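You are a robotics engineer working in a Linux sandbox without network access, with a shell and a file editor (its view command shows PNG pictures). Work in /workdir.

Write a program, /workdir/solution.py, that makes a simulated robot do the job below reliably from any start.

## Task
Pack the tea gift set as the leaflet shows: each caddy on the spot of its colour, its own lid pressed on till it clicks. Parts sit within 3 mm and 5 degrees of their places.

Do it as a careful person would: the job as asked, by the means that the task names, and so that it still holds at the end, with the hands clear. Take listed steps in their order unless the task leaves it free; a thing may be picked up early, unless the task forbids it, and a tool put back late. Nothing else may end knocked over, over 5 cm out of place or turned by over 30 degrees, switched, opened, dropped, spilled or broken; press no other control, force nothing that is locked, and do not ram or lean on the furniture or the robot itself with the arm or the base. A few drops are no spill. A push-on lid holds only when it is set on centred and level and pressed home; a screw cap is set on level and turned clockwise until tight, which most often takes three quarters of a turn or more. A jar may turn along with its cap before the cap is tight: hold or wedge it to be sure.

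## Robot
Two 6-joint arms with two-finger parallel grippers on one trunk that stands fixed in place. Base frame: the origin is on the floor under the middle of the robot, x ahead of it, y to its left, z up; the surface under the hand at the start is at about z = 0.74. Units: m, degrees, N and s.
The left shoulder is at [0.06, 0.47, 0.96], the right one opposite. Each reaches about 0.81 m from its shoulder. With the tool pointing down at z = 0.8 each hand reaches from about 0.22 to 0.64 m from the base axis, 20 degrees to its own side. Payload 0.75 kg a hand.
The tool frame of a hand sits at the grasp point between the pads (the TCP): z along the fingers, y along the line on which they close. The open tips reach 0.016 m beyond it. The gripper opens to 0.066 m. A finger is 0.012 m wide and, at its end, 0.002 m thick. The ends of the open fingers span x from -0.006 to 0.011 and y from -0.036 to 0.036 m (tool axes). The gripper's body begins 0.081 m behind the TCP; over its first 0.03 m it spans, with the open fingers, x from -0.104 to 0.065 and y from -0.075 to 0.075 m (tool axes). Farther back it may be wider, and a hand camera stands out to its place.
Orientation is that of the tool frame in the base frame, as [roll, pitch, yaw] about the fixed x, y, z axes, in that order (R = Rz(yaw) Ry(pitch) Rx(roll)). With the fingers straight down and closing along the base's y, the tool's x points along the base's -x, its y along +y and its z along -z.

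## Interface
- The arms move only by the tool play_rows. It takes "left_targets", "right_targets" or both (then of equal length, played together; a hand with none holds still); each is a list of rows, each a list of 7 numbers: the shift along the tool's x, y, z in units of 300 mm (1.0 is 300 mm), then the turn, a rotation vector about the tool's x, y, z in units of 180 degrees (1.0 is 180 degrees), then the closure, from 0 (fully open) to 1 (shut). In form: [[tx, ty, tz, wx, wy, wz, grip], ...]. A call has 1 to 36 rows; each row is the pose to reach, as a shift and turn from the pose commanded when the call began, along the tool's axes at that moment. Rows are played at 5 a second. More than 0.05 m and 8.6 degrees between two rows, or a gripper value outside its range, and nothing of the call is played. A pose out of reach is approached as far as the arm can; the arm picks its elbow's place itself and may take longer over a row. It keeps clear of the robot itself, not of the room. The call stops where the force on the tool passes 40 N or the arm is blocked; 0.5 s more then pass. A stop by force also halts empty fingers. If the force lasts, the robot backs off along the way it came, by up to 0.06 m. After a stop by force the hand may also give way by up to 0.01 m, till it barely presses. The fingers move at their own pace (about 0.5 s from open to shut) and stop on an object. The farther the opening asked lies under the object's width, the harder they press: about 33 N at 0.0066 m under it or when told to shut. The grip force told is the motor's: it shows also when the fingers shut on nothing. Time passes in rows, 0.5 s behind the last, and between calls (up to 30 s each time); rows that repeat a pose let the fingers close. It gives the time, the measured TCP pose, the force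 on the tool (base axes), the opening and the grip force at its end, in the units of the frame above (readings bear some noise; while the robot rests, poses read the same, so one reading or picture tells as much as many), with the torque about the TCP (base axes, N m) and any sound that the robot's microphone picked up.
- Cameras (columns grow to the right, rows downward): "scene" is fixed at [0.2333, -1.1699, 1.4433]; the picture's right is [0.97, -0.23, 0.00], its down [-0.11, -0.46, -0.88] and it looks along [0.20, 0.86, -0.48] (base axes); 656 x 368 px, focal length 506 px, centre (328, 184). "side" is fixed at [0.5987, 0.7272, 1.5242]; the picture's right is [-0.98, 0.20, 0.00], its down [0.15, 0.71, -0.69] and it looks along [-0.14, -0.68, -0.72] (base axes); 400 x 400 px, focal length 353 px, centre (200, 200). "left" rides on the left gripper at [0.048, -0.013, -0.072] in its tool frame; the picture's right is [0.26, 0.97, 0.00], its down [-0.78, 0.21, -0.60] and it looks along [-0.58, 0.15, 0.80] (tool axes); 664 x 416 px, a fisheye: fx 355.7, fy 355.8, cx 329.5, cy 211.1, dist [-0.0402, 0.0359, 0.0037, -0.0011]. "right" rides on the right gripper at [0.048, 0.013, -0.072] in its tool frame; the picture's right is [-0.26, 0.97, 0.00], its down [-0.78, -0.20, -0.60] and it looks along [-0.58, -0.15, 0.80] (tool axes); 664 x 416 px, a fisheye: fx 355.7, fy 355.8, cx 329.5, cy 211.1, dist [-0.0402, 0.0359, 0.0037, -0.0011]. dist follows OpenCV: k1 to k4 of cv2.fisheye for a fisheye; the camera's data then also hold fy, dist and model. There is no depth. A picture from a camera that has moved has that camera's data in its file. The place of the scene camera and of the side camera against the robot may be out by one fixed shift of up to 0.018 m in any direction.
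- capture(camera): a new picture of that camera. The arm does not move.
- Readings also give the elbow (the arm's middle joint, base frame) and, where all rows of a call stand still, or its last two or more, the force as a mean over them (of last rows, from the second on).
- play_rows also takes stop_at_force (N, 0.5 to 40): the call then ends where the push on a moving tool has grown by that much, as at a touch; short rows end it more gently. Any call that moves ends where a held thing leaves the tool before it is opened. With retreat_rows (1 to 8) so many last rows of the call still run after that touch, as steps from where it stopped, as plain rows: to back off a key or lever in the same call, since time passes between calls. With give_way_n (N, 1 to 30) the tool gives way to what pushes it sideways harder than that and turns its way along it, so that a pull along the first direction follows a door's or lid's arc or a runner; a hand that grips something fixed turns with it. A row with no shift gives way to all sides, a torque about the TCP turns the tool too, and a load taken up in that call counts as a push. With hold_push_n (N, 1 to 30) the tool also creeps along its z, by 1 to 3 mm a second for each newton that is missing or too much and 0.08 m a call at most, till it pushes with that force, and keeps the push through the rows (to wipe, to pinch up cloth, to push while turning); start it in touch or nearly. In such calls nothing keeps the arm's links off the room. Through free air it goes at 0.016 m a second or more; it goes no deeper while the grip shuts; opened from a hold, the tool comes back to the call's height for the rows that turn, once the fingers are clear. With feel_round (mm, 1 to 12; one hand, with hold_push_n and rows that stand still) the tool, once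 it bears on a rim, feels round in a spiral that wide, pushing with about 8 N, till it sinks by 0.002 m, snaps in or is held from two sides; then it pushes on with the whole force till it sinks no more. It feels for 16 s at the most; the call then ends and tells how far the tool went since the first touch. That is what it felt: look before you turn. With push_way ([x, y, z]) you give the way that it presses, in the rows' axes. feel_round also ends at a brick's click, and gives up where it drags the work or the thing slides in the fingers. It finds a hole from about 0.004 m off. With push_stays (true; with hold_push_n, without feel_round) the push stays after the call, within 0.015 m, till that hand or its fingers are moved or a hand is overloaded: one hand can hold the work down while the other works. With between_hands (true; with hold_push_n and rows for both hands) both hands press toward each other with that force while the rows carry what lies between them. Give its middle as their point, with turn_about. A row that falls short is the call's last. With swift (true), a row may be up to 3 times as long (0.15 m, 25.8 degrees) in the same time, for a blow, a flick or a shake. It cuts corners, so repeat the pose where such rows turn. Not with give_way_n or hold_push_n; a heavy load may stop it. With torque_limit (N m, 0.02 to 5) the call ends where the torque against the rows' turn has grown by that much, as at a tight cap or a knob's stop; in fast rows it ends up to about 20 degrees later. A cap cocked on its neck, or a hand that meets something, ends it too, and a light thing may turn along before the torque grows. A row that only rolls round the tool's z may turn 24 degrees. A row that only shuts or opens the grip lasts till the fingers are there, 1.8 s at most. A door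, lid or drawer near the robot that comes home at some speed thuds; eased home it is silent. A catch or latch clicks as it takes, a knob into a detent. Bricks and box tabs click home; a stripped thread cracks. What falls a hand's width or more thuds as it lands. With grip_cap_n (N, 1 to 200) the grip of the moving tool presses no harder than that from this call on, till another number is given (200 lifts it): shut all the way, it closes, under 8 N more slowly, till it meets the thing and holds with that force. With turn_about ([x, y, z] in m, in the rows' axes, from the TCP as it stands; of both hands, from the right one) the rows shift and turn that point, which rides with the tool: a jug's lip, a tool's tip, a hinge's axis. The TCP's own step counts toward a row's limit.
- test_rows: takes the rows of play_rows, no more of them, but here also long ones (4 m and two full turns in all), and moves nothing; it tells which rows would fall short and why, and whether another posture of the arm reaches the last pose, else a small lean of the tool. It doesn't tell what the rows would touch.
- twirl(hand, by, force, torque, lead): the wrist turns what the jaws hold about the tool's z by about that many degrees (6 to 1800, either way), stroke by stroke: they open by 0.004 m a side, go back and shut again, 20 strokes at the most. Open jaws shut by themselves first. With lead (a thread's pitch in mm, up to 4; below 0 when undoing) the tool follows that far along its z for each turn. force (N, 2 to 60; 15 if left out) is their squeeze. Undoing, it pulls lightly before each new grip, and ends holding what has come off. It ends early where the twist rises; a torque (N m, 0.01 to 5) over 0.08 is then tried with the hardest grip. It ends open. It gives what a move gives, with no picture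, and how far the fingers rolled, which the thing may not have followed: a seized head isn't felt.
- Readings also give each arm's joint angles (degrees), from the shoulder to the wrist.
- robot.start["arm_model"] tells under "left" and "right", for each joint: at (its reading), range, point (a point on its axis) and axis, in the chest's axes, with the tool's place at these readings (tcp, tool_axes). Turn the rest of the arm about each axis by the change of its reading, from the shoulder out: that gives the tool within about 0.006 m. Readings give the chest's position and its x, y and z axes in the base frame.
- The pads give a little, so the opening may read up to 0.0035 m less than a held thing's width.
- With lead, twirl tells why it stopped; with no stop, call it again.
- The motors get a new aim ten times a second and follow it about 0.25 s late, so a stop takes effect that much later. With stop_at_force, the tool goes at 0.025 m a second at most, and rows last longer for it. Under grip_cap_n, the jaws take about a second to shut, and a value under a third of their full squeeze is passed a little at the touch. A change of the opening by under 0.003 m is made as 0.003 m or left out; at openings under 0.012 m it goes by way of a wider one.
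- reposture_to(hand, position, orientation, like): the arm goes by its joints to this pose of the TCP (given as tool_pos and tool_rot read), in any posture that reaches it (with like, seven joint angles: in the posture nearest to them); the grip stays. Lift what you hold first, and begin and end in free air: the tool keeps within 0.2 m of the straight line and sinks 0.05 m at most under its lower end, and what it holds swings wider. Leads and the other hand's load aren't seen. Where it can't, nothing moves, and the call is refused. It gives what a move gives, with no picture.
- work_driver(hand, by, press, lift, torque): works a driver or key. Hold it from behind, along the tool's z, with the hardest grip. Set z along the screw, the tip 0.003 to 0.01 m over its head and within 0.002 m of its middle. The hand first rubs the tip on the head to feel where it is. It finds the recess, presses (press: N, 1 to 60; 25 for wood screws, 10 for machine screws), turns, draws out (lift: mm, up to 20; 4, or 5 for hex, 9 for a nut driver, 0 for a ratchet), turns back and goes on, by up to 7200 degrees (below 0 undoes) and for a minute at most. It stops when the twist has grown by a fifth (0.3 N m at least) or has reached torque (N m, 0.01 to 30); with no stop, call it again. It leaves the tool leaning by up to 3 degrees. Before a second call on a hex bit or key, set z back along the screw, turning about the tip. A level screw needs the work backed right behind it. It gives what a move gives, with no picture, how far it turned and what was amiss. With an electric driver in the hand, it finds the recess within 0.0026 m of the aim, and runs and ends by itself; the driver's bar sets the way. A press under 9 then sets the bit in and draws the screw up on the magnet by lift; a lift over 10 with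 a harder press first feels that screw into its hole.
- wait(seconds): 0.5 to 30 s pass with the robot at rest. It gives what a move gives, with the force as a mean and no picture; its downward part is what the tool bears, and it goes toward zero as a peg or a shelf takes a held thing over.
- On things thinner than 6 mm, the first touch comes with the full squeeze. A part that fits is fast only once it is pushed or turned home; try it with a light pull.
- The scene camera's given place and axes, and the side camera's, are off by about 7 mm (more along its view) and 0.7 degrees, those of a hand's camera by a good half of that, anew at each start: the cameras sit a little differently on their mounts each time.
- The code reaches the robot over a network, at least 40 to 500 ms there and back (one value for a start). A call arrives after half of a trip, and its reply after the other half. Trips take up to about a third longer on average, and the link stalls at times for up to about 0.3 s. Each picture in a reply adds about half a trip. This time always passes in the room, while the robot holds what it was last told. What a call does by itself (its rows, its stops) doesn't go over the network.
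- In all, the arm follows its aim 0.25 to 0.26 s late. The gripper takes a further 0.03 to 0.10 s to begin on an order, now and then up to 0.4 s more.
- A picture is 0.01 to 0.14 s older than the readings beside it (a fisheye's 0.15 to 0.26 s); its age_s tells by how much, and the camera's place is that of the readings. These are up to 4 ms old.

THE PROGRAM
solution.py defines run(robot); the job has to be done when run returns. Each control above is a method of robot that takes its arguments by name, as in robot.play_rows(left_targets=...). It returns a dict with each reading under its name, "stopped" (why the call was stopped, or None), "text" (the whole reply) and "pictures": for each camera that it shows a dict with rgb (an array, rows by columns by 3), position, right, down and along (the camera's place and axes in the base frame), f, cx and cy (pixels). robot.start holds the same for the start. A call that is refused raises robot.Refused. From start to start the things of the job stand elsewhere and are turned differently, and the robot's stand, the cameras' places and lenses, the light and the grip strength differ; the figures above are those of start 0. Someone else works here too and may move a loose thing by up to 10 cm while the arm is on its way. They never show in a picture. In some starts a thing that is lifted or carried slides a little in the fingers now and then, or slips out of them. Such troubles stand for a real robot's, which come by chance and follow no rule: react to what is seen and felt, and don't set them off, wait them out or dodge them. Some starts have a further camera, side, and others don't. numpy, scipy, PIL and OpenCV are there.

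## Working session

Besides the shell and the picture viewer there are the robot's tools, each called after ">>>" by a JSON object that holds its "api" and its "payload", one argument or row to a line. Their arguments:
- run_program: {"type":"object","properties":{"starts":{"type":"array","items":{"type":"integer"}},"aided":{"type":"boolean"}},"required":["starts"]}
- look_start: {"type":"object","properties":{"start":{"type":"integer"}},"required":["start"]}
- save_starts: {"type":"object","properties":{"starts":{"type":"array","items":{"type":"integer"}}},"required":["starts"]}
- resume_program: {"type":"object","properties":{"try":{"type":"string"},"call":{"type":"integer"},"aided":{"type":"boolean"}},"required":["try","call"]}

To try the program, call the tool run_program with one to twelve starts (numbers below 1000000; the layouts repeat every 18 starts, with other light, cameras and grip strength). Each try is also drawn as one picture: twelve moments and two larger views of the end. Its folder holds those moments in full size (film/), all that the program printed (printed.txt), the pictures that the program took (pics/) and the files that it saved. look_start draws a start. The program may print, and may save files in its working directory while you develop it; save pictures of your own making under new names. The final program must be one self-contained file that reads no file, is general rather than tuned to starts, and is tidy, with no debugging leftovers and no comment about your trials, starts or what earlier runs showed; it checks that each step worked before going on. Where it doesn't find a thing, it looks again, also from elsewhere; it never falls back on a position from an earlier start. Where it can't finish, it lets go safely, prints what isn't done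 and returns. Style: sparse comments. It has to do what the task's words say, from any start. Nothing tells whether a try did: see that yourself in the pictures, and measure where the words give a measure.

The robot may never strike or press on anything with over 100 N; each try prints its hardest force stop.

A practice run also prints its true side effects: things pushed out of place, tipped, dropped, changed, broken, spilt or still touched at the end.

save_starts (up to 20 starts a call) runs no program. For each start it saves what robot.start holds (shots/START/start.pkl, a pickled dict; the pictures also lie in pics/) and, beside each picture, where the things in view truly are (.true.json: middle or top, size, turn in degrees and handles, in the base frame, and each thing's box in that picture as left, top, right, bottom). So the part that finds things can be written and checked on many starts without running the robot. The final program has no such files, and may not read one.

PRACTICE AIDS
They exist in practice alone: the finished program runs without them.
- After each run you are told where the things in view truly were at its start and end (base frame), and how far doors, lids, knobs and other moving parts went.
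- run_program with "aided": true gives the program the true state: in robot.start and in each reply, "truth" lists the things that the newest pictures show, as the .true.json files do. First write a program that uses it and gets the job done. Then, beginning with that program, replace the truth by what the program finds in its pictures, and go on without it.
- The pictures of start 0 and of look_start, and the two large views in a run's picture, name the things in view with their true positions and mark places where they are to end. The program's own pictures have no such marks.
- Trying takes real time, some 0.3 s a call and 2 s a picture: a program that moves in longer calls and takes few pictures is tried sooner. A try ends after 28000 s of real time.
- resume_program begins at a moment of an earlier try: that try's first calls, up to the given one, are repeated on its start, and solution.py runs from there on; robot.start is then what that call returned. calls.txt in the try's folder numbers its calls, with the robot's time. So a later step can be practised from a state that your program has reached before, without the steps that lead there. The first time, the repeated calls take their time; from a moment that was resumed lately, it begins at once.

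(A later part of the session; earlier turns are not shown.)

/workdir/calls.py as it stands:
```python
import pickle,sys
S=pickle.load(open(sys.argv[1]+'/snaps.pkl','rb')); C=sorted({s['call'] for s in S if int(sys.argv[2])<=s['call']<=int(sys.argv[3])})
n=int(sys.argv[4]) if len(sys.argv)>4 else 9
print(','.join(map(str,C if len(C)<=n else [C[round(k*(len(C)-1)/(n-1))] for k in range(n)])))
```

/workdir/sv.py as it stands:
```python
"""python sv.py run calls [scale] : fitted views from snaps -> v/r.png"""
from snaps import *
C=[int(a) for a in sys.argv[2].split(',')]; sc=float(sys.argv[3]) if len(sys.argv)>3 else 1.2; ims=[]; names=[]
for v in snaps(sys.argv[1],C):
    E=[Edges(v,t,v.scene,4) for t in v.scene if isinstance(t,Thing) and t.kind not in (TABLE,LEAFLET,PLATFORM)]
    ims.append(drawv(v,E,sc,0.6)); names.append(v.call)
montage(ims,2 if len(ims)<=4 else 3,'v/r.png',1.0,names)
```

```bash
cd /workdir && cat st.sh see.sh exp/log.py && ls runs/027_start2013 && ./st.sh 027 200 60 2>/dev/null | grep -A70 2013 | head -90
```

```text
#!/bin/bash
for r in runs/$1*; do echo "== $r"; grep -E "DROP|HAND OVER|handed|SET ASIDE|MAKE ROOM|TROUBLE|NOT SEATED|STOP|CRASH|FINISH|REFUSED|FOUND" $r/dev.txt | tail -n +2 | sed 's/the commanded pose is now the measured one//; s/play_rows stopped in //' | cut -c1-${2:-150} | awk '{k=$0; sub(/^\[[^]]*\] /,"",k); if(k!=p) print; p=k}' | head -${3:-14}; done
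#!/bin/bash
# see.sh run from to [count] [scale]
export OMP_NUM_THREADS=1; cd /workdir; python sv.py runs/$1 $(python calls.py runs/$1 $2 $3 ${4:-6}) ${5:-0.8}


# ---- dev only
import pickle, os, re, time, traceback
np.set_printoptions(precision=1, suppress=True, linewidth=200)
START = int((re.findall(r'start(\d+)', os.getcwd()) or [0])[-1])
import sys
def tag(name):
    f=sys._getframe(2); N=[]
    while f: N.append(f.f_code.co_name); f=f.f_back
    return (name,*[n for n in N[::-1] if n in ('survey','search','pick','place','recover','inspect','watch','travel','settle','jaws','check_hold','carry','line_up','press','rest','release','withdraw','park','sync','sits','vantage','audit')])
class Rec:
    def __init__(s, r): s.r, s.start, s.log, s.truth, s.t = r, r.start, [], {}, 0
    def __getattr__(s, n):
        def call(**k):
            try: rep = getattr(s.r, n)(**k)
            except s.r.Refused as e:
                say('REFUSED', n, e); raise
            s.log.append((n, k, {**rep, 'tag': tag(n), 'pictures': {c: {a: b for a, b in p.items() if a != 'rgb'} for c, p in (rep.get('pictures') or {}).items()}}))
            s.t = rep.get('time', s.t)
            if rep.get('truth'): s.truth = rep['truth']
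            if rep.get('stopped'): say('STOP', n, rep['stopped'])
            extra = [l for l in rep['text'].split('\n') if not re.match(r'\s*(time|stops so far|left[_ ]|right[_ ]|chest|picture|truth|(left|right) joints allow|$)', l)]
            if extra and n != 'capture': say('TEXT', ' | '.join(extra)[:160])
            return rep
        return call if n != 'Refused' else s.r.Refused
OUT = open('dev.txt', 'w') if 'NOFILE' not in globals() else None
def say(*a):
    line = f'[{POS.i if "POS" in globals() else len(REC.log)} {REC.t:.0f}s] ' + ' '.join(map(str, a))
    if OUT: OUT.write(line + '\n'); OUT.flush()
    else: print(line)
def mmdeg(g): return np.r_[g[:3] / MM, g[3:] / DEG].round(1)
def wrap(cls, name, after=None, before=None):
    f = getattr(cls, name)
    def g(self, *a, **k):
        b = before(self, *a, **k) if before else None
        try: r = f(self, *a, **k)
        except Trouble as e:
            pass
            raise
        if after: after(self, b, r, *a, **k)
        return r
    setattr(cls, name, g)
def truth_gap(w, th):
    C = [t for t in REC.truth or [] if all(x in t['name'] for x in th.kind.name.split()) and ('lid' in t['name']) == (th.kind.family == 'lid')]
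    if not C: return ''
    o = w.tray.T[:3, 3] + 0; true = np.array([.54 + .05 * round((o[0] - .54) / .05), -.02 + .05 * round((o[1] + .02) / .05), MAT_Z])
    c = apply(inv(w.tray.T), th.centre) + true; t = min(C, key=lambda t: norm(t['centre'] - c))
    return f"est-true {((c - t['centre']) / MM).round(1)} tilt {tilt_of(th.world):.1f}/{t['tilt']}"
def held_state(w, b, r, arm):
    th = arm.held; say(' hold', f'{th.matched}/{th.expected}', 'moved', mmdeg(gap(th.T, b)), f'w {arm.width * 1e3:.1f}', truth_gap(w, th))
def released(w, b, r, arm, target, *a):
    say(' released', f'{b.matched}/{b.expected}', 'off', mmdeg(gap(b.T, aligned(b.kind, target.world, b.T))), truth_gap(w, b))
wrap(Handler, 'pick', before=lambda w, th, hop: say('PICK', th.kind.name, hop.arm.side, f'lean {180 - tilt_of(hop.grip.T):.0f} x {hop.grip.T[0, 3] * 1e3:.0f} cost {hop.cost:.1f}', 'HANDOVER' * bool(hop.onward), f'open {hop.opening * 1e3:.0f} tilt {tilt_of(th.T):.0f}', 'final' if hop.final else f'relay {(hop.target[:3, 3] * 1e3).round()}', 'at', (th.centre * 1e3).round(), 'q', (hop.arm.joints(hop.hand) / DEG).round()))
wrap(Handler, 'watch', before=lambda w, arm, th: th.T, after=lambda w, b, r, arm, th: say(' watch', f'{th.matched}/{th.expected}', 'moved', mmdeg(gap(th.T, b)), truth_gap(w, th)))
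wrap(Handler, 'check_hold', before=lambda w, arm: arm.held.T, after=held_state)
wrap(Handler, 'release', before=lambda w, arm, *a: arm.held, after=released)
wrap(Handler, 'grasp', before=lambda w, arm, th, wd: sys._getframe(2).f_code.co_name == 'release' and say('ADJUST', th.kind.name, f'{th.matched}/{th.expected}', mmdeg(gap(th.T, aligned(th.kind, sys._getframe(2).f_locals['target'].world, th.T)))[:3], truth_gap(w, th)))
wrap(Packer, 'read_tray', after=lambda w, b, r: say('MAT', mmdeg(gap(w.mat.T, w.tray.T @ pose([-.055, 0, 0]))), w.colours, 'worst', sorted([(truth_gap(w, t), t.kind.name) for t in w.things if t.kind in w.wanted and truth_gap(w, t)], key=lambda e: -max(abs(float(x)) for x in re.findall(r'-?[\d.]+', e[0].split('[')[1].split(']')[0])))[:3]))
wrap(Packer, 'finish', before=lambda w: say('FINISH', 'MB', __import__('resource').getrusage(0).ru_maxrss // 1024, 'unfilled', [p.kind.name for p in w.unfilled()], 'failures', sum(p.failures for s in w.steps for p in s), 'lag', [((a.lag - LAG) / DEG).round(1).tolist() for a in w.arms], 'tray moved', w.tray and mmdeg(gap(w.tray.T, w.mat.T @ pose([.055, 0, 0])))))
wrap(Packer, 'sits', after=lambda w, b, r, th, goal: say('SITS' if r else 'NOT SEATED', th.kind.name, np.array(misplacement(th, goal)) * [1e3, 1e3, 1], f'{th.matched}/{th.expected}', truth_gap(w, th)))
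_must = must
def must(c, o):
    if not c: say('TROUBLE', o)
    _must(c, o)
wrap(Scout, 'discover', before=lambda w, *a, **k: (set(t for t in w.things if not t.lost), time.process_time()), after=lambda w, b, r, *a, **k: say('FOUND', [(t.kind.name[:8], *(t.centre[:2] * 1e3).round().astype(int).tolist(), round(tilt_of(t.T))) for t in w.things if t not in b[0] and not t.lost and t.kind in w.wanted], 'missing', [k.name for k in w.missing()], f'{time.process_time() - b[1]:.0f}s'))
wrap(Arm, 'settle', before=lambda a, *x, **k: len(REC.log), after=lambda a, b, r, T, *x, **k: say('  settle', len(REC.log) - b, np.array(a.miss(T)) / MM, mmdeg(gap(a.hand.T, T))[3:]))
wrap(Scout, 'vantage', after=lambda w, b, r, arm, th: say(' vantage', arm.side, th.kind.name, r, (arm.hand.T[:3, 3] * 1e3).round()))
wrap(Packer, 'audit', after=lambda w, b, r: say('AUDIT', [(p.kind.name[:7], round(misplacement(p.thing, p)[0] * 1e3, 1), f'{p.thing.matched}/{p.thing.expected}') for s in w.steps for p in s if p.thing in w.things]))
wrap(Arm, 'press', after=lambda a, b, r, T, F, p: say('  press', F, mmdeg(gap(a.hand.T, T)), 'F', a.reply.get(a.side + '_mean force'), 'q', (a.q / DEG).round()))
wrap(Arm, 'rest', before=lambda a: a.hand.T, after=lambda a, b, r: say('  rest', mmdeg(gap(a.hand.T, b))))
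wrap(Arm, 'jaws', before=lambda a, o: a.hand.T, after=lambda a, b, r, o: say('  jaws', f'{o * 1e3:.0f} -> {a.width * 1e3:.1f}', a.reply[a.side + '_finger_force'], mmdeg(gap(a.hand.T, b))))
_work = Packer.work
def work(w):
    try: _work(w)
    except Trouble: raise
    except Exception:
        say('CRASH', ' / '.join(l.strip() for l in traceback.format_exc().split('\n') if 'File' in l or l[:1] not in ' ')[-700:]); raise
Packer.work = work
_run = run
def run(robot):
    global REC
    REC = Rec(robot)
    try: _run(REC)
    except Exception:
        say('CRASH', ' / '.join(l.strip() for l in traceback.format_exc().split('\n') if 'File' in l or l[:1] not in ' ')[-700:]); print('CRASH')
    finally:
        if OUT: pickle.dump((robot.start, REC.log), open('calls.pkl', 'wb')); pickle.dump(SNAPS, open('snaps.pkl', 'wb'))
SNAPS = []
def kind_key(th):
    return next((k for k, v in globals().items() if v is th.kind), None) or next(f'{n}[{k!r}]' if n != 'HOLDERS' else f'HOLDERS[{"LONG" if k is LONG else "SHORT"}]' for n in ('CADDIES', 'CLOSED', 'LIDS', 'HOLDERS') for k, v in globals()[n].items() if v is th.kind)
def snap(w, b, r, view):
    if not hasattr(view, 'call'): return
    held = [a.held for a in w.arms]
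    SNAPS.append(dict(call=view.call, now=POS.i if 'POS' in globals() else len(REC.log), side=view.arm.side, gain=view.gain, camera=view.frame.T, hand=view.frame.parent.T, fingers=[f.T for f in view.fingers],
                      other=[f.world for f in w.other(view.arm).body()], things=[(kind_key(t), t.world, t.expected, t.matched, t in held, bool(t.packed), t.lost) for t in w.surroundings + w.things]))
wrap(World, 'learn', after=snap)
wrap(World, 'view', after=lambda w, b, r, *a: setattr(r, 'call', POS.i if 'POS' in globals() else len(REC.log)))
calls.pkl
calls.txt
dev.txt
film
film.png
pics
printed.txt
snaps.pkl
solution.py
== runs/027_start2013
[56 156s] STOP row 18 (right hand): the held thing left the tool; 
[56 156s] TROUBLE the right arm was stopped on its way
[63 169s] FOUND [('long div', 531, -149, 109)] missing [] 9s
[63 169s] MAKE ROOM long divider
[63 169s] TROUBLE there is no way to pack the long divider
[69 192s] FOUND [('long div', 531, -148, 91)] missing [] 7s
[79 222s] HAND OVER long divider
[93 260s]  handed over
[106 296s] TROUBLE the long divider doesn't go in
[131 354s] SET ASIDE long divider
[131 354s] FINISH MB 613 unfilled ['long divider', 'short divider', 'short divider', 'short divider', 'green caddy', 'blue caddy', 'orange caddy', 'black caddy', 'green lid', 'blue lid', 'orange lid',
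[131 354s] SET ASIDE long divider
```

```bash
cd /workdir && awk -F'[][ ]' '$2>=44 && $2<=135' runs/027_start2013/dev.txt | cut -c1-190 | head -90
```

```text
[46 101s] FOUND [('cover', 575, -366, 0), ('long div', 477, -223, 0), ('short di', 402, -23, 0), ('short di', 362, -23, 0), ('short di', 322, -23, 0), ('green ca', 620, 306, 0), ('blue cad',
[46 101s]  truth [('tea cup', 600, 474, 764, 87)]
[46 101s] MAT [-0.5 -0.2 -0.  -0.   0.   0. ] ['green', 'blue', 'orange', 'black'] worst [('est-true [ 0.8  3.2 -1. ] tilt 0.1/0', 'cover'), ('est-true [ 0.1  1.2 -0.2] tilt 87.9/87', 'cup')
[46 101s] PICK long divider right lean 20 x -33 cost 0.8  open 19 tilt 0 final at [ 477. -224.  765.] q [ 37.  29. 107. -24.  28.  59.]
[47 136s]  vantage right long divider True [ 461. -295.  870.]
[48 136s]  watch 146/148 moved [-0.1  0.1  0.  -0.   0.  -0. ] est-true [-0.2 -0.3  0.1] tilt 0.0/0
[50 144s]  watch 141/146 moved [ 0.   0.1  0.   0.1  0.  -0. ] est-true [-0.2 -0.2  0.1] tilt 0.2/0
[52 146s]  watch 123/130 moved [-0.1  0.1  0.   0.1 -0.   0. ] est-true [-0.3 -0.2  0.1] tilt 0.3/0
[53 148s]   settle 1 [ 0.6 -0.7] [-0.1 -0.1  0.1]
[54 149s]   jaws -5 -> 2.1 22.8 [ 0.4  0.1  0.4 -0.   0.  -0. ]
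[55 151s]  hold 123/130 moved [0. 0. 0. 0. 0. 0.] w 2.1 est-true [-0.3 -0.5 -0.3] tilt 0.3/0
[56 156s] STOP play_rows stopped in row 18 (right hand): the held thing left the tool; the commanded pose is now the measured one
[56 156s] TEXT stopped in row 18 (right hand): the held thing left the tool; the commanded pose is now the measured one
[56 156s] TROUBLE the right arm was stopped on its way
[63 169s] FOUND [('long div', 531, -149, 109)] missing [] 9s
[63 169s]  truth [('long divi', 539, -145, 750, 90), ('tea cup', 600, 474, 764, 87)]
[63 169s] AUDIT []
[63 169s] MAKE ROOM long divider
[63 169s] TROUBLE there is no way to pack the long divider
[69 192s] FOUND [('long div', 531, -148, 91)] missing [] 7s
[69 192s]  truth [('long divi', 539, -145, 750, 90), ('tea cup', 600, 474, 764, 87)]
[69 192s] AUDIT []
[69 192s] PICK long divider right lean 90 x -91 cost 0.0 HANDOVER open 48 tilt 91 final at [ 531. -148.  751.] q [38. 42. 83.  0. 54. 25.]
[70 206s]  vantage right long divider True [ 537. -183.  872.]
[71 206s]  watch 125/130 moved [ 0.6 -0.3 -0.9  3.1  1.2  0.1] est-true [-23.2  -4.6   0.7] tilt 88.0/90
[73 212s]  watch 133/137 moved [-0.8 -0.1  0.4 -3.4 -0.4 -0.3] est-true [-23.9  -4.6   0.1] tilt 91.4/90
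[75 215s]  watch 134/140 moved [-0.2  0.1  0.7 -0.8 -0.7  0.1] est-true [-24.1  -4.4   0.5] tilt 92.3/90
[76 218s]   settle 1 [ 1.1 -0.1] [0.1 0.2 0.2]
[77 219s]   press 2 [ 0.4 -0.8  0.1  0.1 -0.   0.3] F [0.61, 0.05, 9.32] q [38. 43. 82. -1. 54. 26.]
[78 221s]   jaws 24 -> 31.0 22.4 [-0.2  1.4 -0.1  0.1 -0.1  0.3]
[79 222s]  hold 134/140 moved [0. 0. 0. 0. 0. 0.] w 31.0 est-true [-25.4  -4.6  -0.5] tilt 92.3/90
[79 222s] HAND OVER long divider
[81 237s]  vantage left long divider True [406. 220. 988.]
[82 237s]  hold 100/150 moved [-1.9 -1.6 -0.3  1.8 -0.4  0.6] w 31.0 est-true [24.3  7.4 -1.1] tilt 51.0/47
[84 244s]  hold 120/139 moved [ 2.  -3.6  0.8 -2.7 -0.   1.8] w 31.0 est-true [24.7  4.9 -4.1] tilt 47.7/47
[86 249s]   settle 2 [ 1.1 -0.5] [-0.2  0.  -0.2]
[87 249s]  hold 131/154 moved [-0.5  0.1  0.9 -0.5  0.1  0.1] w 31.0 est-true [24.9  4.8 -4.3] tilt 47.3/47
[89 255s]   settle 2 [ 0.8 -0.8] [0.2 0.2 0.1]
[90 256s]   jaws -5 -> 2.3 22.9 [-0.2  0.2 -0.2  0.1  0.1  0.1]
[91 258s]   jaws 47 -> 46.9 0.0 [-0.7  0.4 -2.4 -0.1  0.1  0. ]
[93 260s]  hold 186/198 moved [ 1.  -0.4 -4.9  0.2 -2.2 -0.1] w 2.3 est-true [23.3  6.3  0.5] tilt 48.1/48
[93 260s]  handed over
[96 279s]  vantage right long divider True [ 391. -106.  920.]
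[97 279s]  hold 100/141 moved [-2.3  0.2  4.8 -0.1 -3.9  0.2] w 2.1 est-true [ 0.1 -6.5 -0.4] tilt 3.9/4
[103 291s]   settle 6 [ 0.6 -0.5] [ 0.1 -0.2 -0.1]
[104 291s]  hold 117/156 moved [-0.4 -0.  -0.3  0.   0.2 -0. ] w 2.1 est-true [ 1.1 -6.5 -0.7] tilt 0.3/0
[106 296s]  hold 118/152 moved [ 1.5  0.  -1.   0.   2.6 -0. ] w 2.1 est-true [ 1.1 -7.5 -0.3] tilt 3.5/3
[106 296s] TROUBLE the long divider doesn't go in
[107 299s]   settle 1 [0.9 1. ] [-0.1 -0.3 -0.2]
[110 312s]  vantage right long divider True [363. -99. 930.]
[111 312s]  hold 129/163 moved [ 0.3  0.   0.4  0.   0.7 -0. ] w 2.1 est-true [ 0.9 -6.5 -0.4] tilt 0.4/1
[113 316s]   settle 2 [ 0.6 -1. ] [-0.1  0.   0.1]
[114 316s]  hold 128/160 moved [ 0.2 -0.  -0.1  0.   0.  -0. ] w 2.1 est-true [ 1.1 -6.8 -0.9] tilt 0.1/0
[116 320s]  hold 120/149 moved [ 1.9 -0.  -1.   0.   2.5 -0. ] w 2.1 est-true [ 0.9 -6.5 -0.4] tilt 3.1/3
[116 320s] TROUBLE the long divider doesn't go in
[117 323s]   settle 1 [ 1.4 -2. ] [0.2 0.3 0. ]
[120 336s]  vantage right long divider True [430. -84. 885.]
[121 336s]  hold 124/169 moved [ 0.7 -0.1 -0.3  0.   0.8 -0.1] w 2.1 est-true [ 1.  -6.9 -0.8] tilt 0.8/1
[127 346s]   settle 6 [0.8 0.6] [-0.1 -0.3 -0.1]
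[128 346s]  hold 131/172 moved [-0.4  0.   0.4 -0.  -0.4 -0. ] w 2.1 est-true [ 1.5 -6.5 -0.1] tilt 0.3/0
[130 350s]  hold 130/185 moved [ 2.   0.  -1.5  0.   3.   0.1] w 2.1 est-true [ 0.5 -6.4 -0.6] tilt 3.0/3
[130 350s] TROUBLE the long divider doesn't go in
[131 354s]   settle 1 [0.4 1.3] [-0.3 -0.2  0. ]
[131 354s] SET ASIDE long divider
[131 354s] SET ASIDE long divider
[131 354s] SET ASIDE long divider
[131 354s] SET ASIDE long divider
[131 354s] SET ASIDE long divider
[131 354s] FINISH MB 613 unfilled ['long divider', 'short divider', 'short divider', 'short divider', 'green caddy', 'blue caddy', 'orange caddy', 'black caddy', 'green lid', 'blue lid', 'or
[131 354s] SET ASIDE long divider
```

View /workdir/runs/027_start2013/film.png

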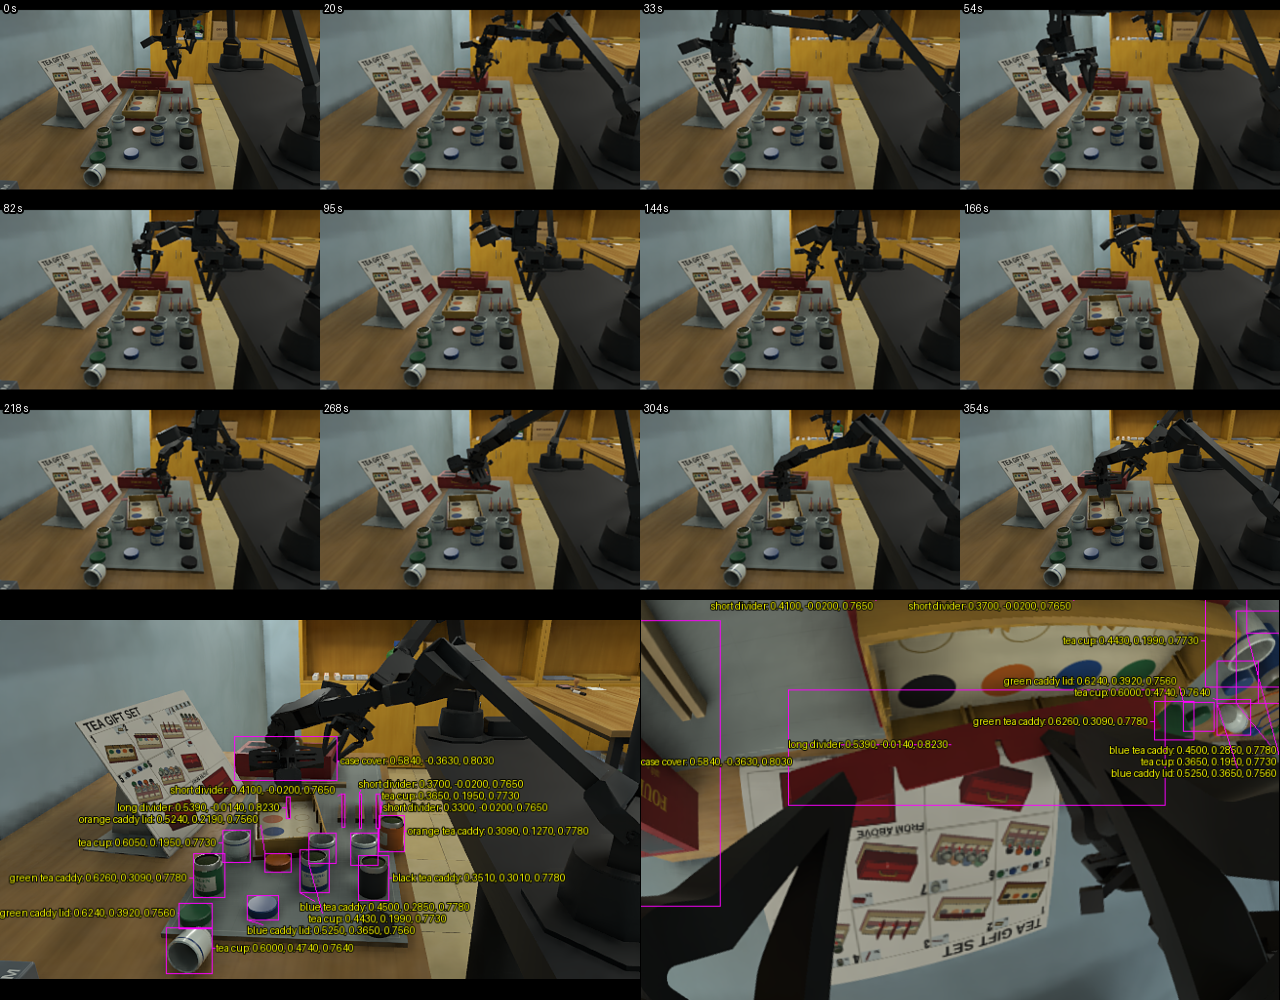

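```bash
cd /workdir && cat src/c_vision.py && cat ed.py ws.py snaps.py t57.py
```

```text
# ---------------------------------------------------------------- pictures and model fitting

def tones(rgb):
    """Log brightness and two log colour ratios."""
    v = np.log(np.maximum(rgb, 0) + 10.0)
    return np.stack([v.mean(-1), v[..., 0] - v[..., 1], v[..., 2] - (v[..., 0] + v[..., 1]) / 2], -1)


DARK = 36
MATERIAL = {name: k for k, name in enumerate([*PALETTE, *MIXTURES])}
SHADES = np.array([np.resize([MATERIAL[n] for n in MIXTURES.get(name, [name])], 4) for name in MATERIAL])
USUAL = np.array([p[:3] for p in PALETTE.values()], float)
TONE = tones(USUAL)
TONE_WIDTH = np.array([p[3:] for p in PALETTE.values()], float)


def misfit(tone, material, shaded=False):
    off = (tone[..., None, :] - TONE[SHADES[material]]) / TONE_WIDTH[SHADES[material]]
    if shaded:
        off[..., 0] = np.maximum(off[..., 0], -1.5)
    return np.square(off).sum(-1).min(-1)


class Frame:
    """A pose within a parent frame, perhaps with a solid shape."""

    def __init__(self, T, parent=None, shape=None):
        self.T, self.parent, self.shape = T, parent, shape

    @property
    def world(self):
        return self.T if self.parent is None else self.parent.world @ self.T

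    def within(self, other):
        return self is other or (self.parent is not None and self.parent.within(other))


class View:
    """One fisheye picture, the frame of the camera that took it, and the fingers in front of it."""

    def __init__(self, picture, frame, fingers, gain):
        self.frame, self.fingers = frame, fingers
        self.focal = np.array([picture["f"], picture.get("fy", picture["f"])])
        self.centre = np.array([picture["cx"], picture["cy"]]) - 0.5
        self.dist = np.asarray(picture.get("dist", np.zeros(4)), float)
        light = cv2.GaussianBlur(np.square(picture["rgb"], dtype=np.float32), (0, 0), 0.6)
        self.image = np.uint16(128 * np.sqrt(light))
        self.size, self.gain = np.array(light.shape[1::-1]), gain

    def moved(self, hand):
        """The same camera and fingers with the hand at another pose."""
        view, hand = copy.copy(self), Frame(hand)
        view.frame = Frame(self.frame.T, hand)
        view.fingers = [Frame(finger.T, hand, finger.shape) for finger in self.fingers]
        return view

    def grid(self, step):
        return np.stack(np.meshgrid(*(np.arange(step / 2 - 0.5, n, step) for n in self.size)), -1)

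    def weigh(self, scene=()):
        """Rates each pixel for each material against the bare ground and against what the scene would show there."""
        tone = np.float32(tones(cv2.resize(self.image, self.size // 2, interpolation=cv2.INTER_AREA) * self.gain / 128))
        off = [np.square((tone - np.float32(usual)) / np.float32(width)).sum(-1) for usual, width in zip(TONE, TONE_WIDTH)]
        likeness = [np.exp(np.minimum.reduce([off[k] for k in shades]) / -12) for shades in SHADES]
        known = np.maximum(likeness[MATERIAL["mat"]], likeness[MATERIAL["table"]]).clip(0.2)
        depth, material = self.render(scene)
        for k in np.unique(material[material > MATERIAL["hidden"]]):
            known = np.maximum(known, likeness[int(k)] * cv2.dilate(np.uint8(material == k), np.ones((5, 5))))
        self.evidence = np.int8([100 * cv2.dilate(layer - known, np.ones((2, 2))) for layer in likeness])
        self.depth = cv2.erode(depth, np.ones((3, 3))) * ((material != MATERIAL["any"]) | (depth > 1))

    def render(self, scene):
        """Coarse pictures of the scene's depth and materials."""
        grid = self.grid(6)
        layers = self.cast(self.rays(grid.reshape(-1, 2)), scene)[:2]
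        return [cv2.resize(np.float32(layer).reshape(grid.shape[:2]).clip(0, 99), self.size // 2,
                           interpolation=cv2.INTER_NEAREST_EXACT) for layer in layers]

    def mask(self, body):
        """Leaves what a body covers out of searches."""
        self.depth[self.render([body])[0] < 1] = 0

    def shows(self, body):
        centre = apply(body.world, body.shape.middle)
        off = math.asin(min(1.0, body.shape.radius / norm(centre - self.eye))) / DEG
        return off > 60 or angle(centre - self.eye, self.frame.world[:3, 2]) < 62 + off

    def _bent(self, theta):
        return theta * np.polyval([*self.dist[::-1], 1], theta * theta)

    def project(self, points):
        T = self.frame.world
        local = (points - T[:3, 3]) @ T[:3, :3]
        off = np.maximum(np.hypot(local[..., 0], local[..., 1]), 1e-9)
        theta = np.minimum(np.arctan2(off, local[..., 2]), 1.4)
        return local[..., :2] * (self._bent(theta) / off)[..., None] * self.focal + self.centre

    def rays(self, pixels):
        flat = (pixels - self.centre) / self.focal
        bent = np.maximum(np.hypot(flat[..., 0], flat[..., 1]), 1e-9)
        table = np.linspace(0, 1.4, 400)
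        theta = np.interp(bent, self._bent(table), table)
        local = np.concatenate([flat * (np.sin(theta) / bent)[..., None], np.cos(theta)[..., None]], -1)
        return local @ self.frame.world[:3, :3].T

    @property
    def eye(self):
        return self.frame.world[:3, 3]

    def inside(self, pixels, margin=2):
        return np.all((pixels >= margin) & (pixels <= self.size - 1 - margin), -1)

    def sample(self, pixels):
        flat = pixels.reshape(-1, 2).astype(np.float32)
        padded = np.vstack([flat, np.zeros((512 - len(flat) % 512, 2), np.float32)]).reshape(-1, 512, 2)
        values = cv2.remap(self.image, padded, None, cv2.INTER_LINEAR, borderMode=cv2.BORDER_REPLICATE)
        return values.reshape(-1, 3)[:len(flat)].reshape(*pixels.shape[:-1], 3) * self.gain / 128

    def cast(self, rays, scene):
        """Depth, material and index of the body that each ray meets first."""
        depth = np.full(len(rays), np.inf)
        material, owner = np.zeros(len(rays), int), np.full(len(rays), -1)
        for k, body in enumerate([*scene, *self.fingers]):
            T = body.world
            d, m = body.shape.cast((self.eye - T[:3, 3]) @ T[:3, :3], rays @ T[:3, :3])
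            nearer = d < depth
            depth[nearer], material[nearer], owner[nearer] = d[nearer], m[nearer], k
        return depth, material, owner


class Edges:
    """The colour edges of one body that a view should show, and where they were found."""

    def __init__(self, view, body, scene, reach):
        self.view, self.body, self.reach = view, body, reach
        T = body.world
        points, tangents = body.shape.outline(apply(inv(T), view.eye))
        world = apply(T, points)
        pixels = view.project(world)
        keep = np.flatnonzero(view.inside(pixels, 5))
        distance = np.linalg.norm(world[keep] - view.eye, axis=1)
        keep = keep[view.cast(unit(world[keep] - view.eye), scene)[0] > distance - 1.5 * MM]
        along = view.project(world[keep] + MM * tangents[keep] @ T[:3, :3].T) - pixels[keep]
        normals = unit(along)[:, ::-1] * [1, -1]
        probes = pixels[keep, None] + np.array([-2.6, -0.7, 0.7, 2.6])[:, None] * normals[:, None]
        sides, owners = (a.reshape(-1, 4) for a in view.cast(view.rays(probes.reshape(-1, 2)), scene)[1:])
        own = owners == [*scene, *view.fingers].index(body)
        clean = (sides[:, 0] == sides[:, 1]) & (sides[:, 2] == sides[:, 3]) & (sides[:, 1] != sides[:, 2])
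        clean &= ((sides != MATERIAL["hidden"]) & (own | (sides != MATERIAL["finger"]))).all(1)
        clean &= own.any(1) & (np.linalg.norm(along, axis=1) > 0.15)
        cells = np.column_stack([np.round(pixels[keep] / 4), sides[:, 1:3].min(1), sides[:, 1:3].max(1)])[clean]
        chosen = np.flatnonzero(clean)[np.unique(cells, axis=0, return_index=True)[1]]
        self.points, self.pixels = points[keep][chosen], pixels[keep][chosen]
        self.normals, self.sides, self.own = normals[chosen], sides[chosen, 1:3], own[chosen, 1:3]
        self._search(int(reach))

    def _search(self, reach):
        steps = np.arange(-reach - 3, reach + 4, dtype=float)
        line = self.pixels[:, None] + steps[:, None] * self.normals[:, None]
        across = self.normals[:, None, ::-1] * [1.3, -1.3]
        rgb = sum(self.view.sample(line + k * across) for k in (-1, 0, 1)) / 3
        tone = tones(rgb)
        before, after = (tone[:, :-6] + tone[:, 1:-5]) / 2, (tone[:, 6:] + tone[:, 5:-1]) / 2
        first, second = self.sides[:, :1], self.sides[:, 1:]
        fits, crossed = (misfit(before, first), misfit(after, second)), (misfit(before, second), misfit(after, first))
        # What lies behind a body may be in deep shade, so long as it differs from the body.
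        cost = sum(np.where(self.own[:, k, None] | (crossed[k] < fits[1 - k] + 6), fits[k],
                            misfit(side, self.sides[:, k, None], True)) for k, side in enumerate((before, after)))
        swapped = sum(crossed)
        slope = np.linalg.norm(np.square(rgb[:, 2:]) - np.square(rgb[:, :-2]), axis=2)
        low, mid, high = slope[:, 1:-3], slope[:, 2:-2], slope[:, 3:-1]
        contrast = np.linalg.norm((after - before) * [1, 1.5, 1.5], axis=2)
        good = (mid >= low) & (mid > high) & (mid > 350) & (contrast > 0.1) & (cost < 22) & (cost < swapped + 1)
        good &= self.view.inside(line[:, 3:-3], 3)
        score = cost - 8 * np.minimum(contrast, 0.6) + 4 * np.square(steps[3:-3] / reach)
        best = np.where(good, score, np.inf).argmin(1) if len(good) else np.zeros(0, int)
        each = np.arange(len(best))
        low, mid, high = low[each, best], mid[each, best], high[each, best]
        self.offsets = steps[3:-3][best] + 0.5 * (high - low) / np.maximum(2 * mid - low - high, 1e-6)
        self.found = good[each, best]
        self.expected = int(np.sum(self.found | (rgb[:, reach:reach + 7].mean(2).max(1) > DARK)))

    def residuals(self):
        """Pixel residuals, their gradients by the world points, and those points."""
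        world = apply(self.body.world, self.points[self.found])
        moved = self.view.project(world + np.vstack([np.zeros(3), 1e-5 * np.eye(3)])[:, None])
        along = ((moved - self.pixels[self.found]) * self.normals[self.found]).sum(2)
        return along[0] - self.offsets[self.found], (along[1:] - along[0]).T / 1e-5, world

    def matched(self, within=1.5):
        return int((np.abs(self.residuals()[0]) < within).sum())


def fit(views, scene, reaches, free, cov):
    """Moves the free frames, within their joint covariance, till the bodies' edges match the views.

    reaches tells for each body how many pixels off its edges may be at first.
    Returns the edges and the frames' new covariance.
    """
    start, prior = [frame.T for frame in free], np.linalg.inv(cov)
    passes = 2 + max(0, math.ceil(math.log(max(reaches.values(), default=3) / 5, 1.8)))
    edges, info = [], prior
    for level in range(passes):
        edges = [Edges(view, body, scene, max(3, reach / 1.8 ** level))
                 for view in views for body, reach in reaches.items()]
        for share in np.geomspace(1 / 2, 1 / 6, 4):
            info = prior.copy()
            pull = prior @ np.concatenate([gap(T, frame.T) for T, frame in zip(start, free)])
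            for edge in (e for e in edges if e.found.any()):
                residual, gradient, world = edge.residuals()
                J = np.zeros((len(residual), len(pull)))
                for k, frame in enumerate(free):
                    sign = edge.body.within(frame) - edge.view.frame.within(frame)
                    if sign:
                        R = np.eye(3) if frame.parent is None else frame.parent.world[:3, :3]
                        lever = np.cross(world - frame.world[:3, 3], gradient)
                        J[:, 6 * k:6 * k + 6] = sign * np.hstack([gradient @ R, lever @ R])
                width = max(0.6, share * edge.reach)
                weight = 1 / np.square(1 + np.square(residual / (2 * width))) / (0.5 + len(residual) / 60)
                info += (J.T * weight) @ J
                pull -= J.T @ (weight * residual)
            for frame, step in zip(free, np.linalg.solve(info, pull).reshape(-1, 6)):
                frame.T = nudged(frame.T, step)
    return edges, np.linalg.inv(info)


def hollowness(view, points, scene):
    """Above zero where the brightness at the points varies more than it does on a flat face."""
    pixels, distance = view.project(points), np.linalg.norm(points - view.eye, axis=1)
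    clear = view.inside(pixels) & (view.cast(unit(points - view.eye), scene)[0] > distance - 2 * MM)
    brightness = np.log(view.sample(pixels).mean(1) + 3)[clear]
    return clear.mean() * min(np.ptp(np.percentile(brightness, (10, 90))) - 0.36, 0.3) if clear.any() else 0.0


def agreement(views, shape, poses, skip=1, caution=16):
    """How well the views' colours bear out the shape at each pose, from -1 to 1; caution favours what shows in full."""
    R, total, count = poses[:, :3, :3], np.zeros(len(poses)), np.zeros(len(poses))
    middles = R @ shape.middle + poses[:, :3, 3]
    for view in views:
        distance = np.linalg.norm(view.eye - middles, axis=1)
        seen = np.flatnonzero(view.inside(view.project(middles), -20) & (distance < 0.55))
        nearest = (np.einsum("nij,ni->nj", R[seen], view.eye - middles[seen]) @ DIRECTIONS.T).argmax(1)
        for k in np.unique(nearest):
            group, (points, material, area) = seen[nearest == k], shape.look(k)
            points = points[::skip] @ R[group].transpose(0, 2, 1) + poses[group, None, :3, 3]
            pixels = view.project(points)
            x, y = np.moveaxis(np.clip(pixels / 2 + 0.25, 0, view.size // 2 - 1).astype(int), -1, 0)
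            clear = view.inside(pixels) & (np.linalg.norm(points - view.eye, axis=2) < view.depth[y, x] + 0.015)
            weight = clear * skip * np.minimum(0.33 / distance[group, None], 1) ** 2
            total[group] += area * (view.evidence[material[::skip], y, x] * weight).sum(1)
            count[group] += weight.sum(1)
    return total / 100 / (count + caution)
def edit(path, *pairs):
    p='/workdir/src/'+path+'.py' if '/' not in path else '/workdir/'+path; s=open(p).read()
    for a,b in zip(pairs[::2],pairs[1::2]):
        if isinstance(a,tuple):
            i=s.index(a[0]); j=s.index(a[1],i) if a[1] else len(s); s=s[:i]+b+s[j:]; continue
        assert s.count(a)==1,(path,a,s.count(a))
        s=s.replace(a,b)
    open(p,'w').write(s)
"""A world rebuilt from a run's snapshot."""
from snaps import *
import time
def world_at(run,call):
    S=[s for s in pickle.load(open(run+'/snaps.pkl','rb')) if s['now']<=call][-1]
    w=World(Fake(pickle.load(open(run+'/calls.pkl','rb'))[0])); c=spread(1,1,1,1,1,1); w.surroundings=[]
    for k,T,e,m,held,packed,lost in S['things']:
        kind=eval(k)
        if kind in (PLATFORM,TABLE,LEAFLET): w.surroundings.append(Thing(kind,T)); continue
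        t=w.add(kind,T,c); t.packed,t.lost=packed,lost
        if kind is TRAY: w.tray=t
        if kind is MAT: w.mat=t
    return w
def show(h):
    return h and f"{h.arm.side} lean {180-tilt_of(h.grip.T):.0f} cost {h.cost:.1f} open {h.opening*1e3:.0f} final {h.final} onward {len(h.onward)} target {(h.target[:3,3]*1e3).round()} tilt {tilt_of(h.target):.0f}"
"""Rebuilds fitted views from a run's snaps.pkl with the current src."""
from replay import *
from dev import *
NS=load(*BASE,'h_plan','i_skills','k_hands'); globals().update(NS)
class A: pass
def snaps(run,calls=None,skip=1):
    R=Replay(run); S={}
    for s in pickle.load(open(run+'/snaps.pkl','rb')): S[s['call']]=s
    for c in sorted(S)[::skip]:
        s=S[c]
        if calls is not None and c not in calls or c==0: continue
        hand=Frame(s['hand']); v=View(R.reply(c-1)['pictures'][s['side']],Frame(s['camera'],hand),[Frame(T,hand,FINGERS[g]) for T,g in zip(s['fingers'],(-1,1))],s['gain'])
        things=[]
        for k,T,e,m,held,packed,lost in s['things']:
            t=Thing(eval(k),T); t.expected,t.matched,t.held,t.packed,t.lost=e,m,held,packed,lost
            if not lost: things.append(t)
        other=[Frame(T,None,sh) for T,sh in zip(s['other'],(FINGERS[-1],FINGERS[1],PALM,FOREARM))]
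        v.things=things; v.scene=[b for b in things+other if v.shows(b)]; v.call=c; v.truth=R.log[c-1][2].get('truth'); v.tag=R.log[c-1][2]['tag']
        yield v
"""replay the survey with the current source, listing the accepted finds with share and agreement"""
from replay import *
import time
for run in sys.argv[1:]:
    if run.startswith('-'): continue
    L=open(run+'/dev.txt').read().split('\n')
    first=next(int(l[1:].split()[0]) for l in L if ' MAT ' in l)
    print(run)
    ns=namespace(run,False)
    def say(*a):
        if a[0] in('CRASH','TROUBLE'): print('  NEW',*a)
        if a[0]=='FOUND': print('  ',*a[2:])
    ns['say']=say
    _s=ns['settle_in']; tried=[]
    def logged(world,kind,views,T,_s=_s):
        share,T2=_s(world,kind,views,T)
        tried.append((kind,T2,share,ns['agreement'](views,kind.shape,T2[None])[0]))
        return share,T2
    ns['settle_in']=logged
    _g=ns['sightings']
    def sight(world,kind,*a,_g=_g):
        tried.clear(); F=_g(world,kind,*a)
        if kind is not ns['TRAY']:
            print('  ',kind.name,' '.join(f"{'*' if any(T is f for f in F) else ''}({c[0]:.0f},{c[1]:.0f} {s:.2f} {g:.2f})" for k,T,s,g in tried for c in [ns['apply'](T,kind.shape.middle)*1e3] if '-v' in sys.argv or kind in ns['HOLDERS'] or any(T is f for f in F)))
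        return F
    ns['sightings']=sight
    play(run,first,False,quiet=False,ns=ns)
```

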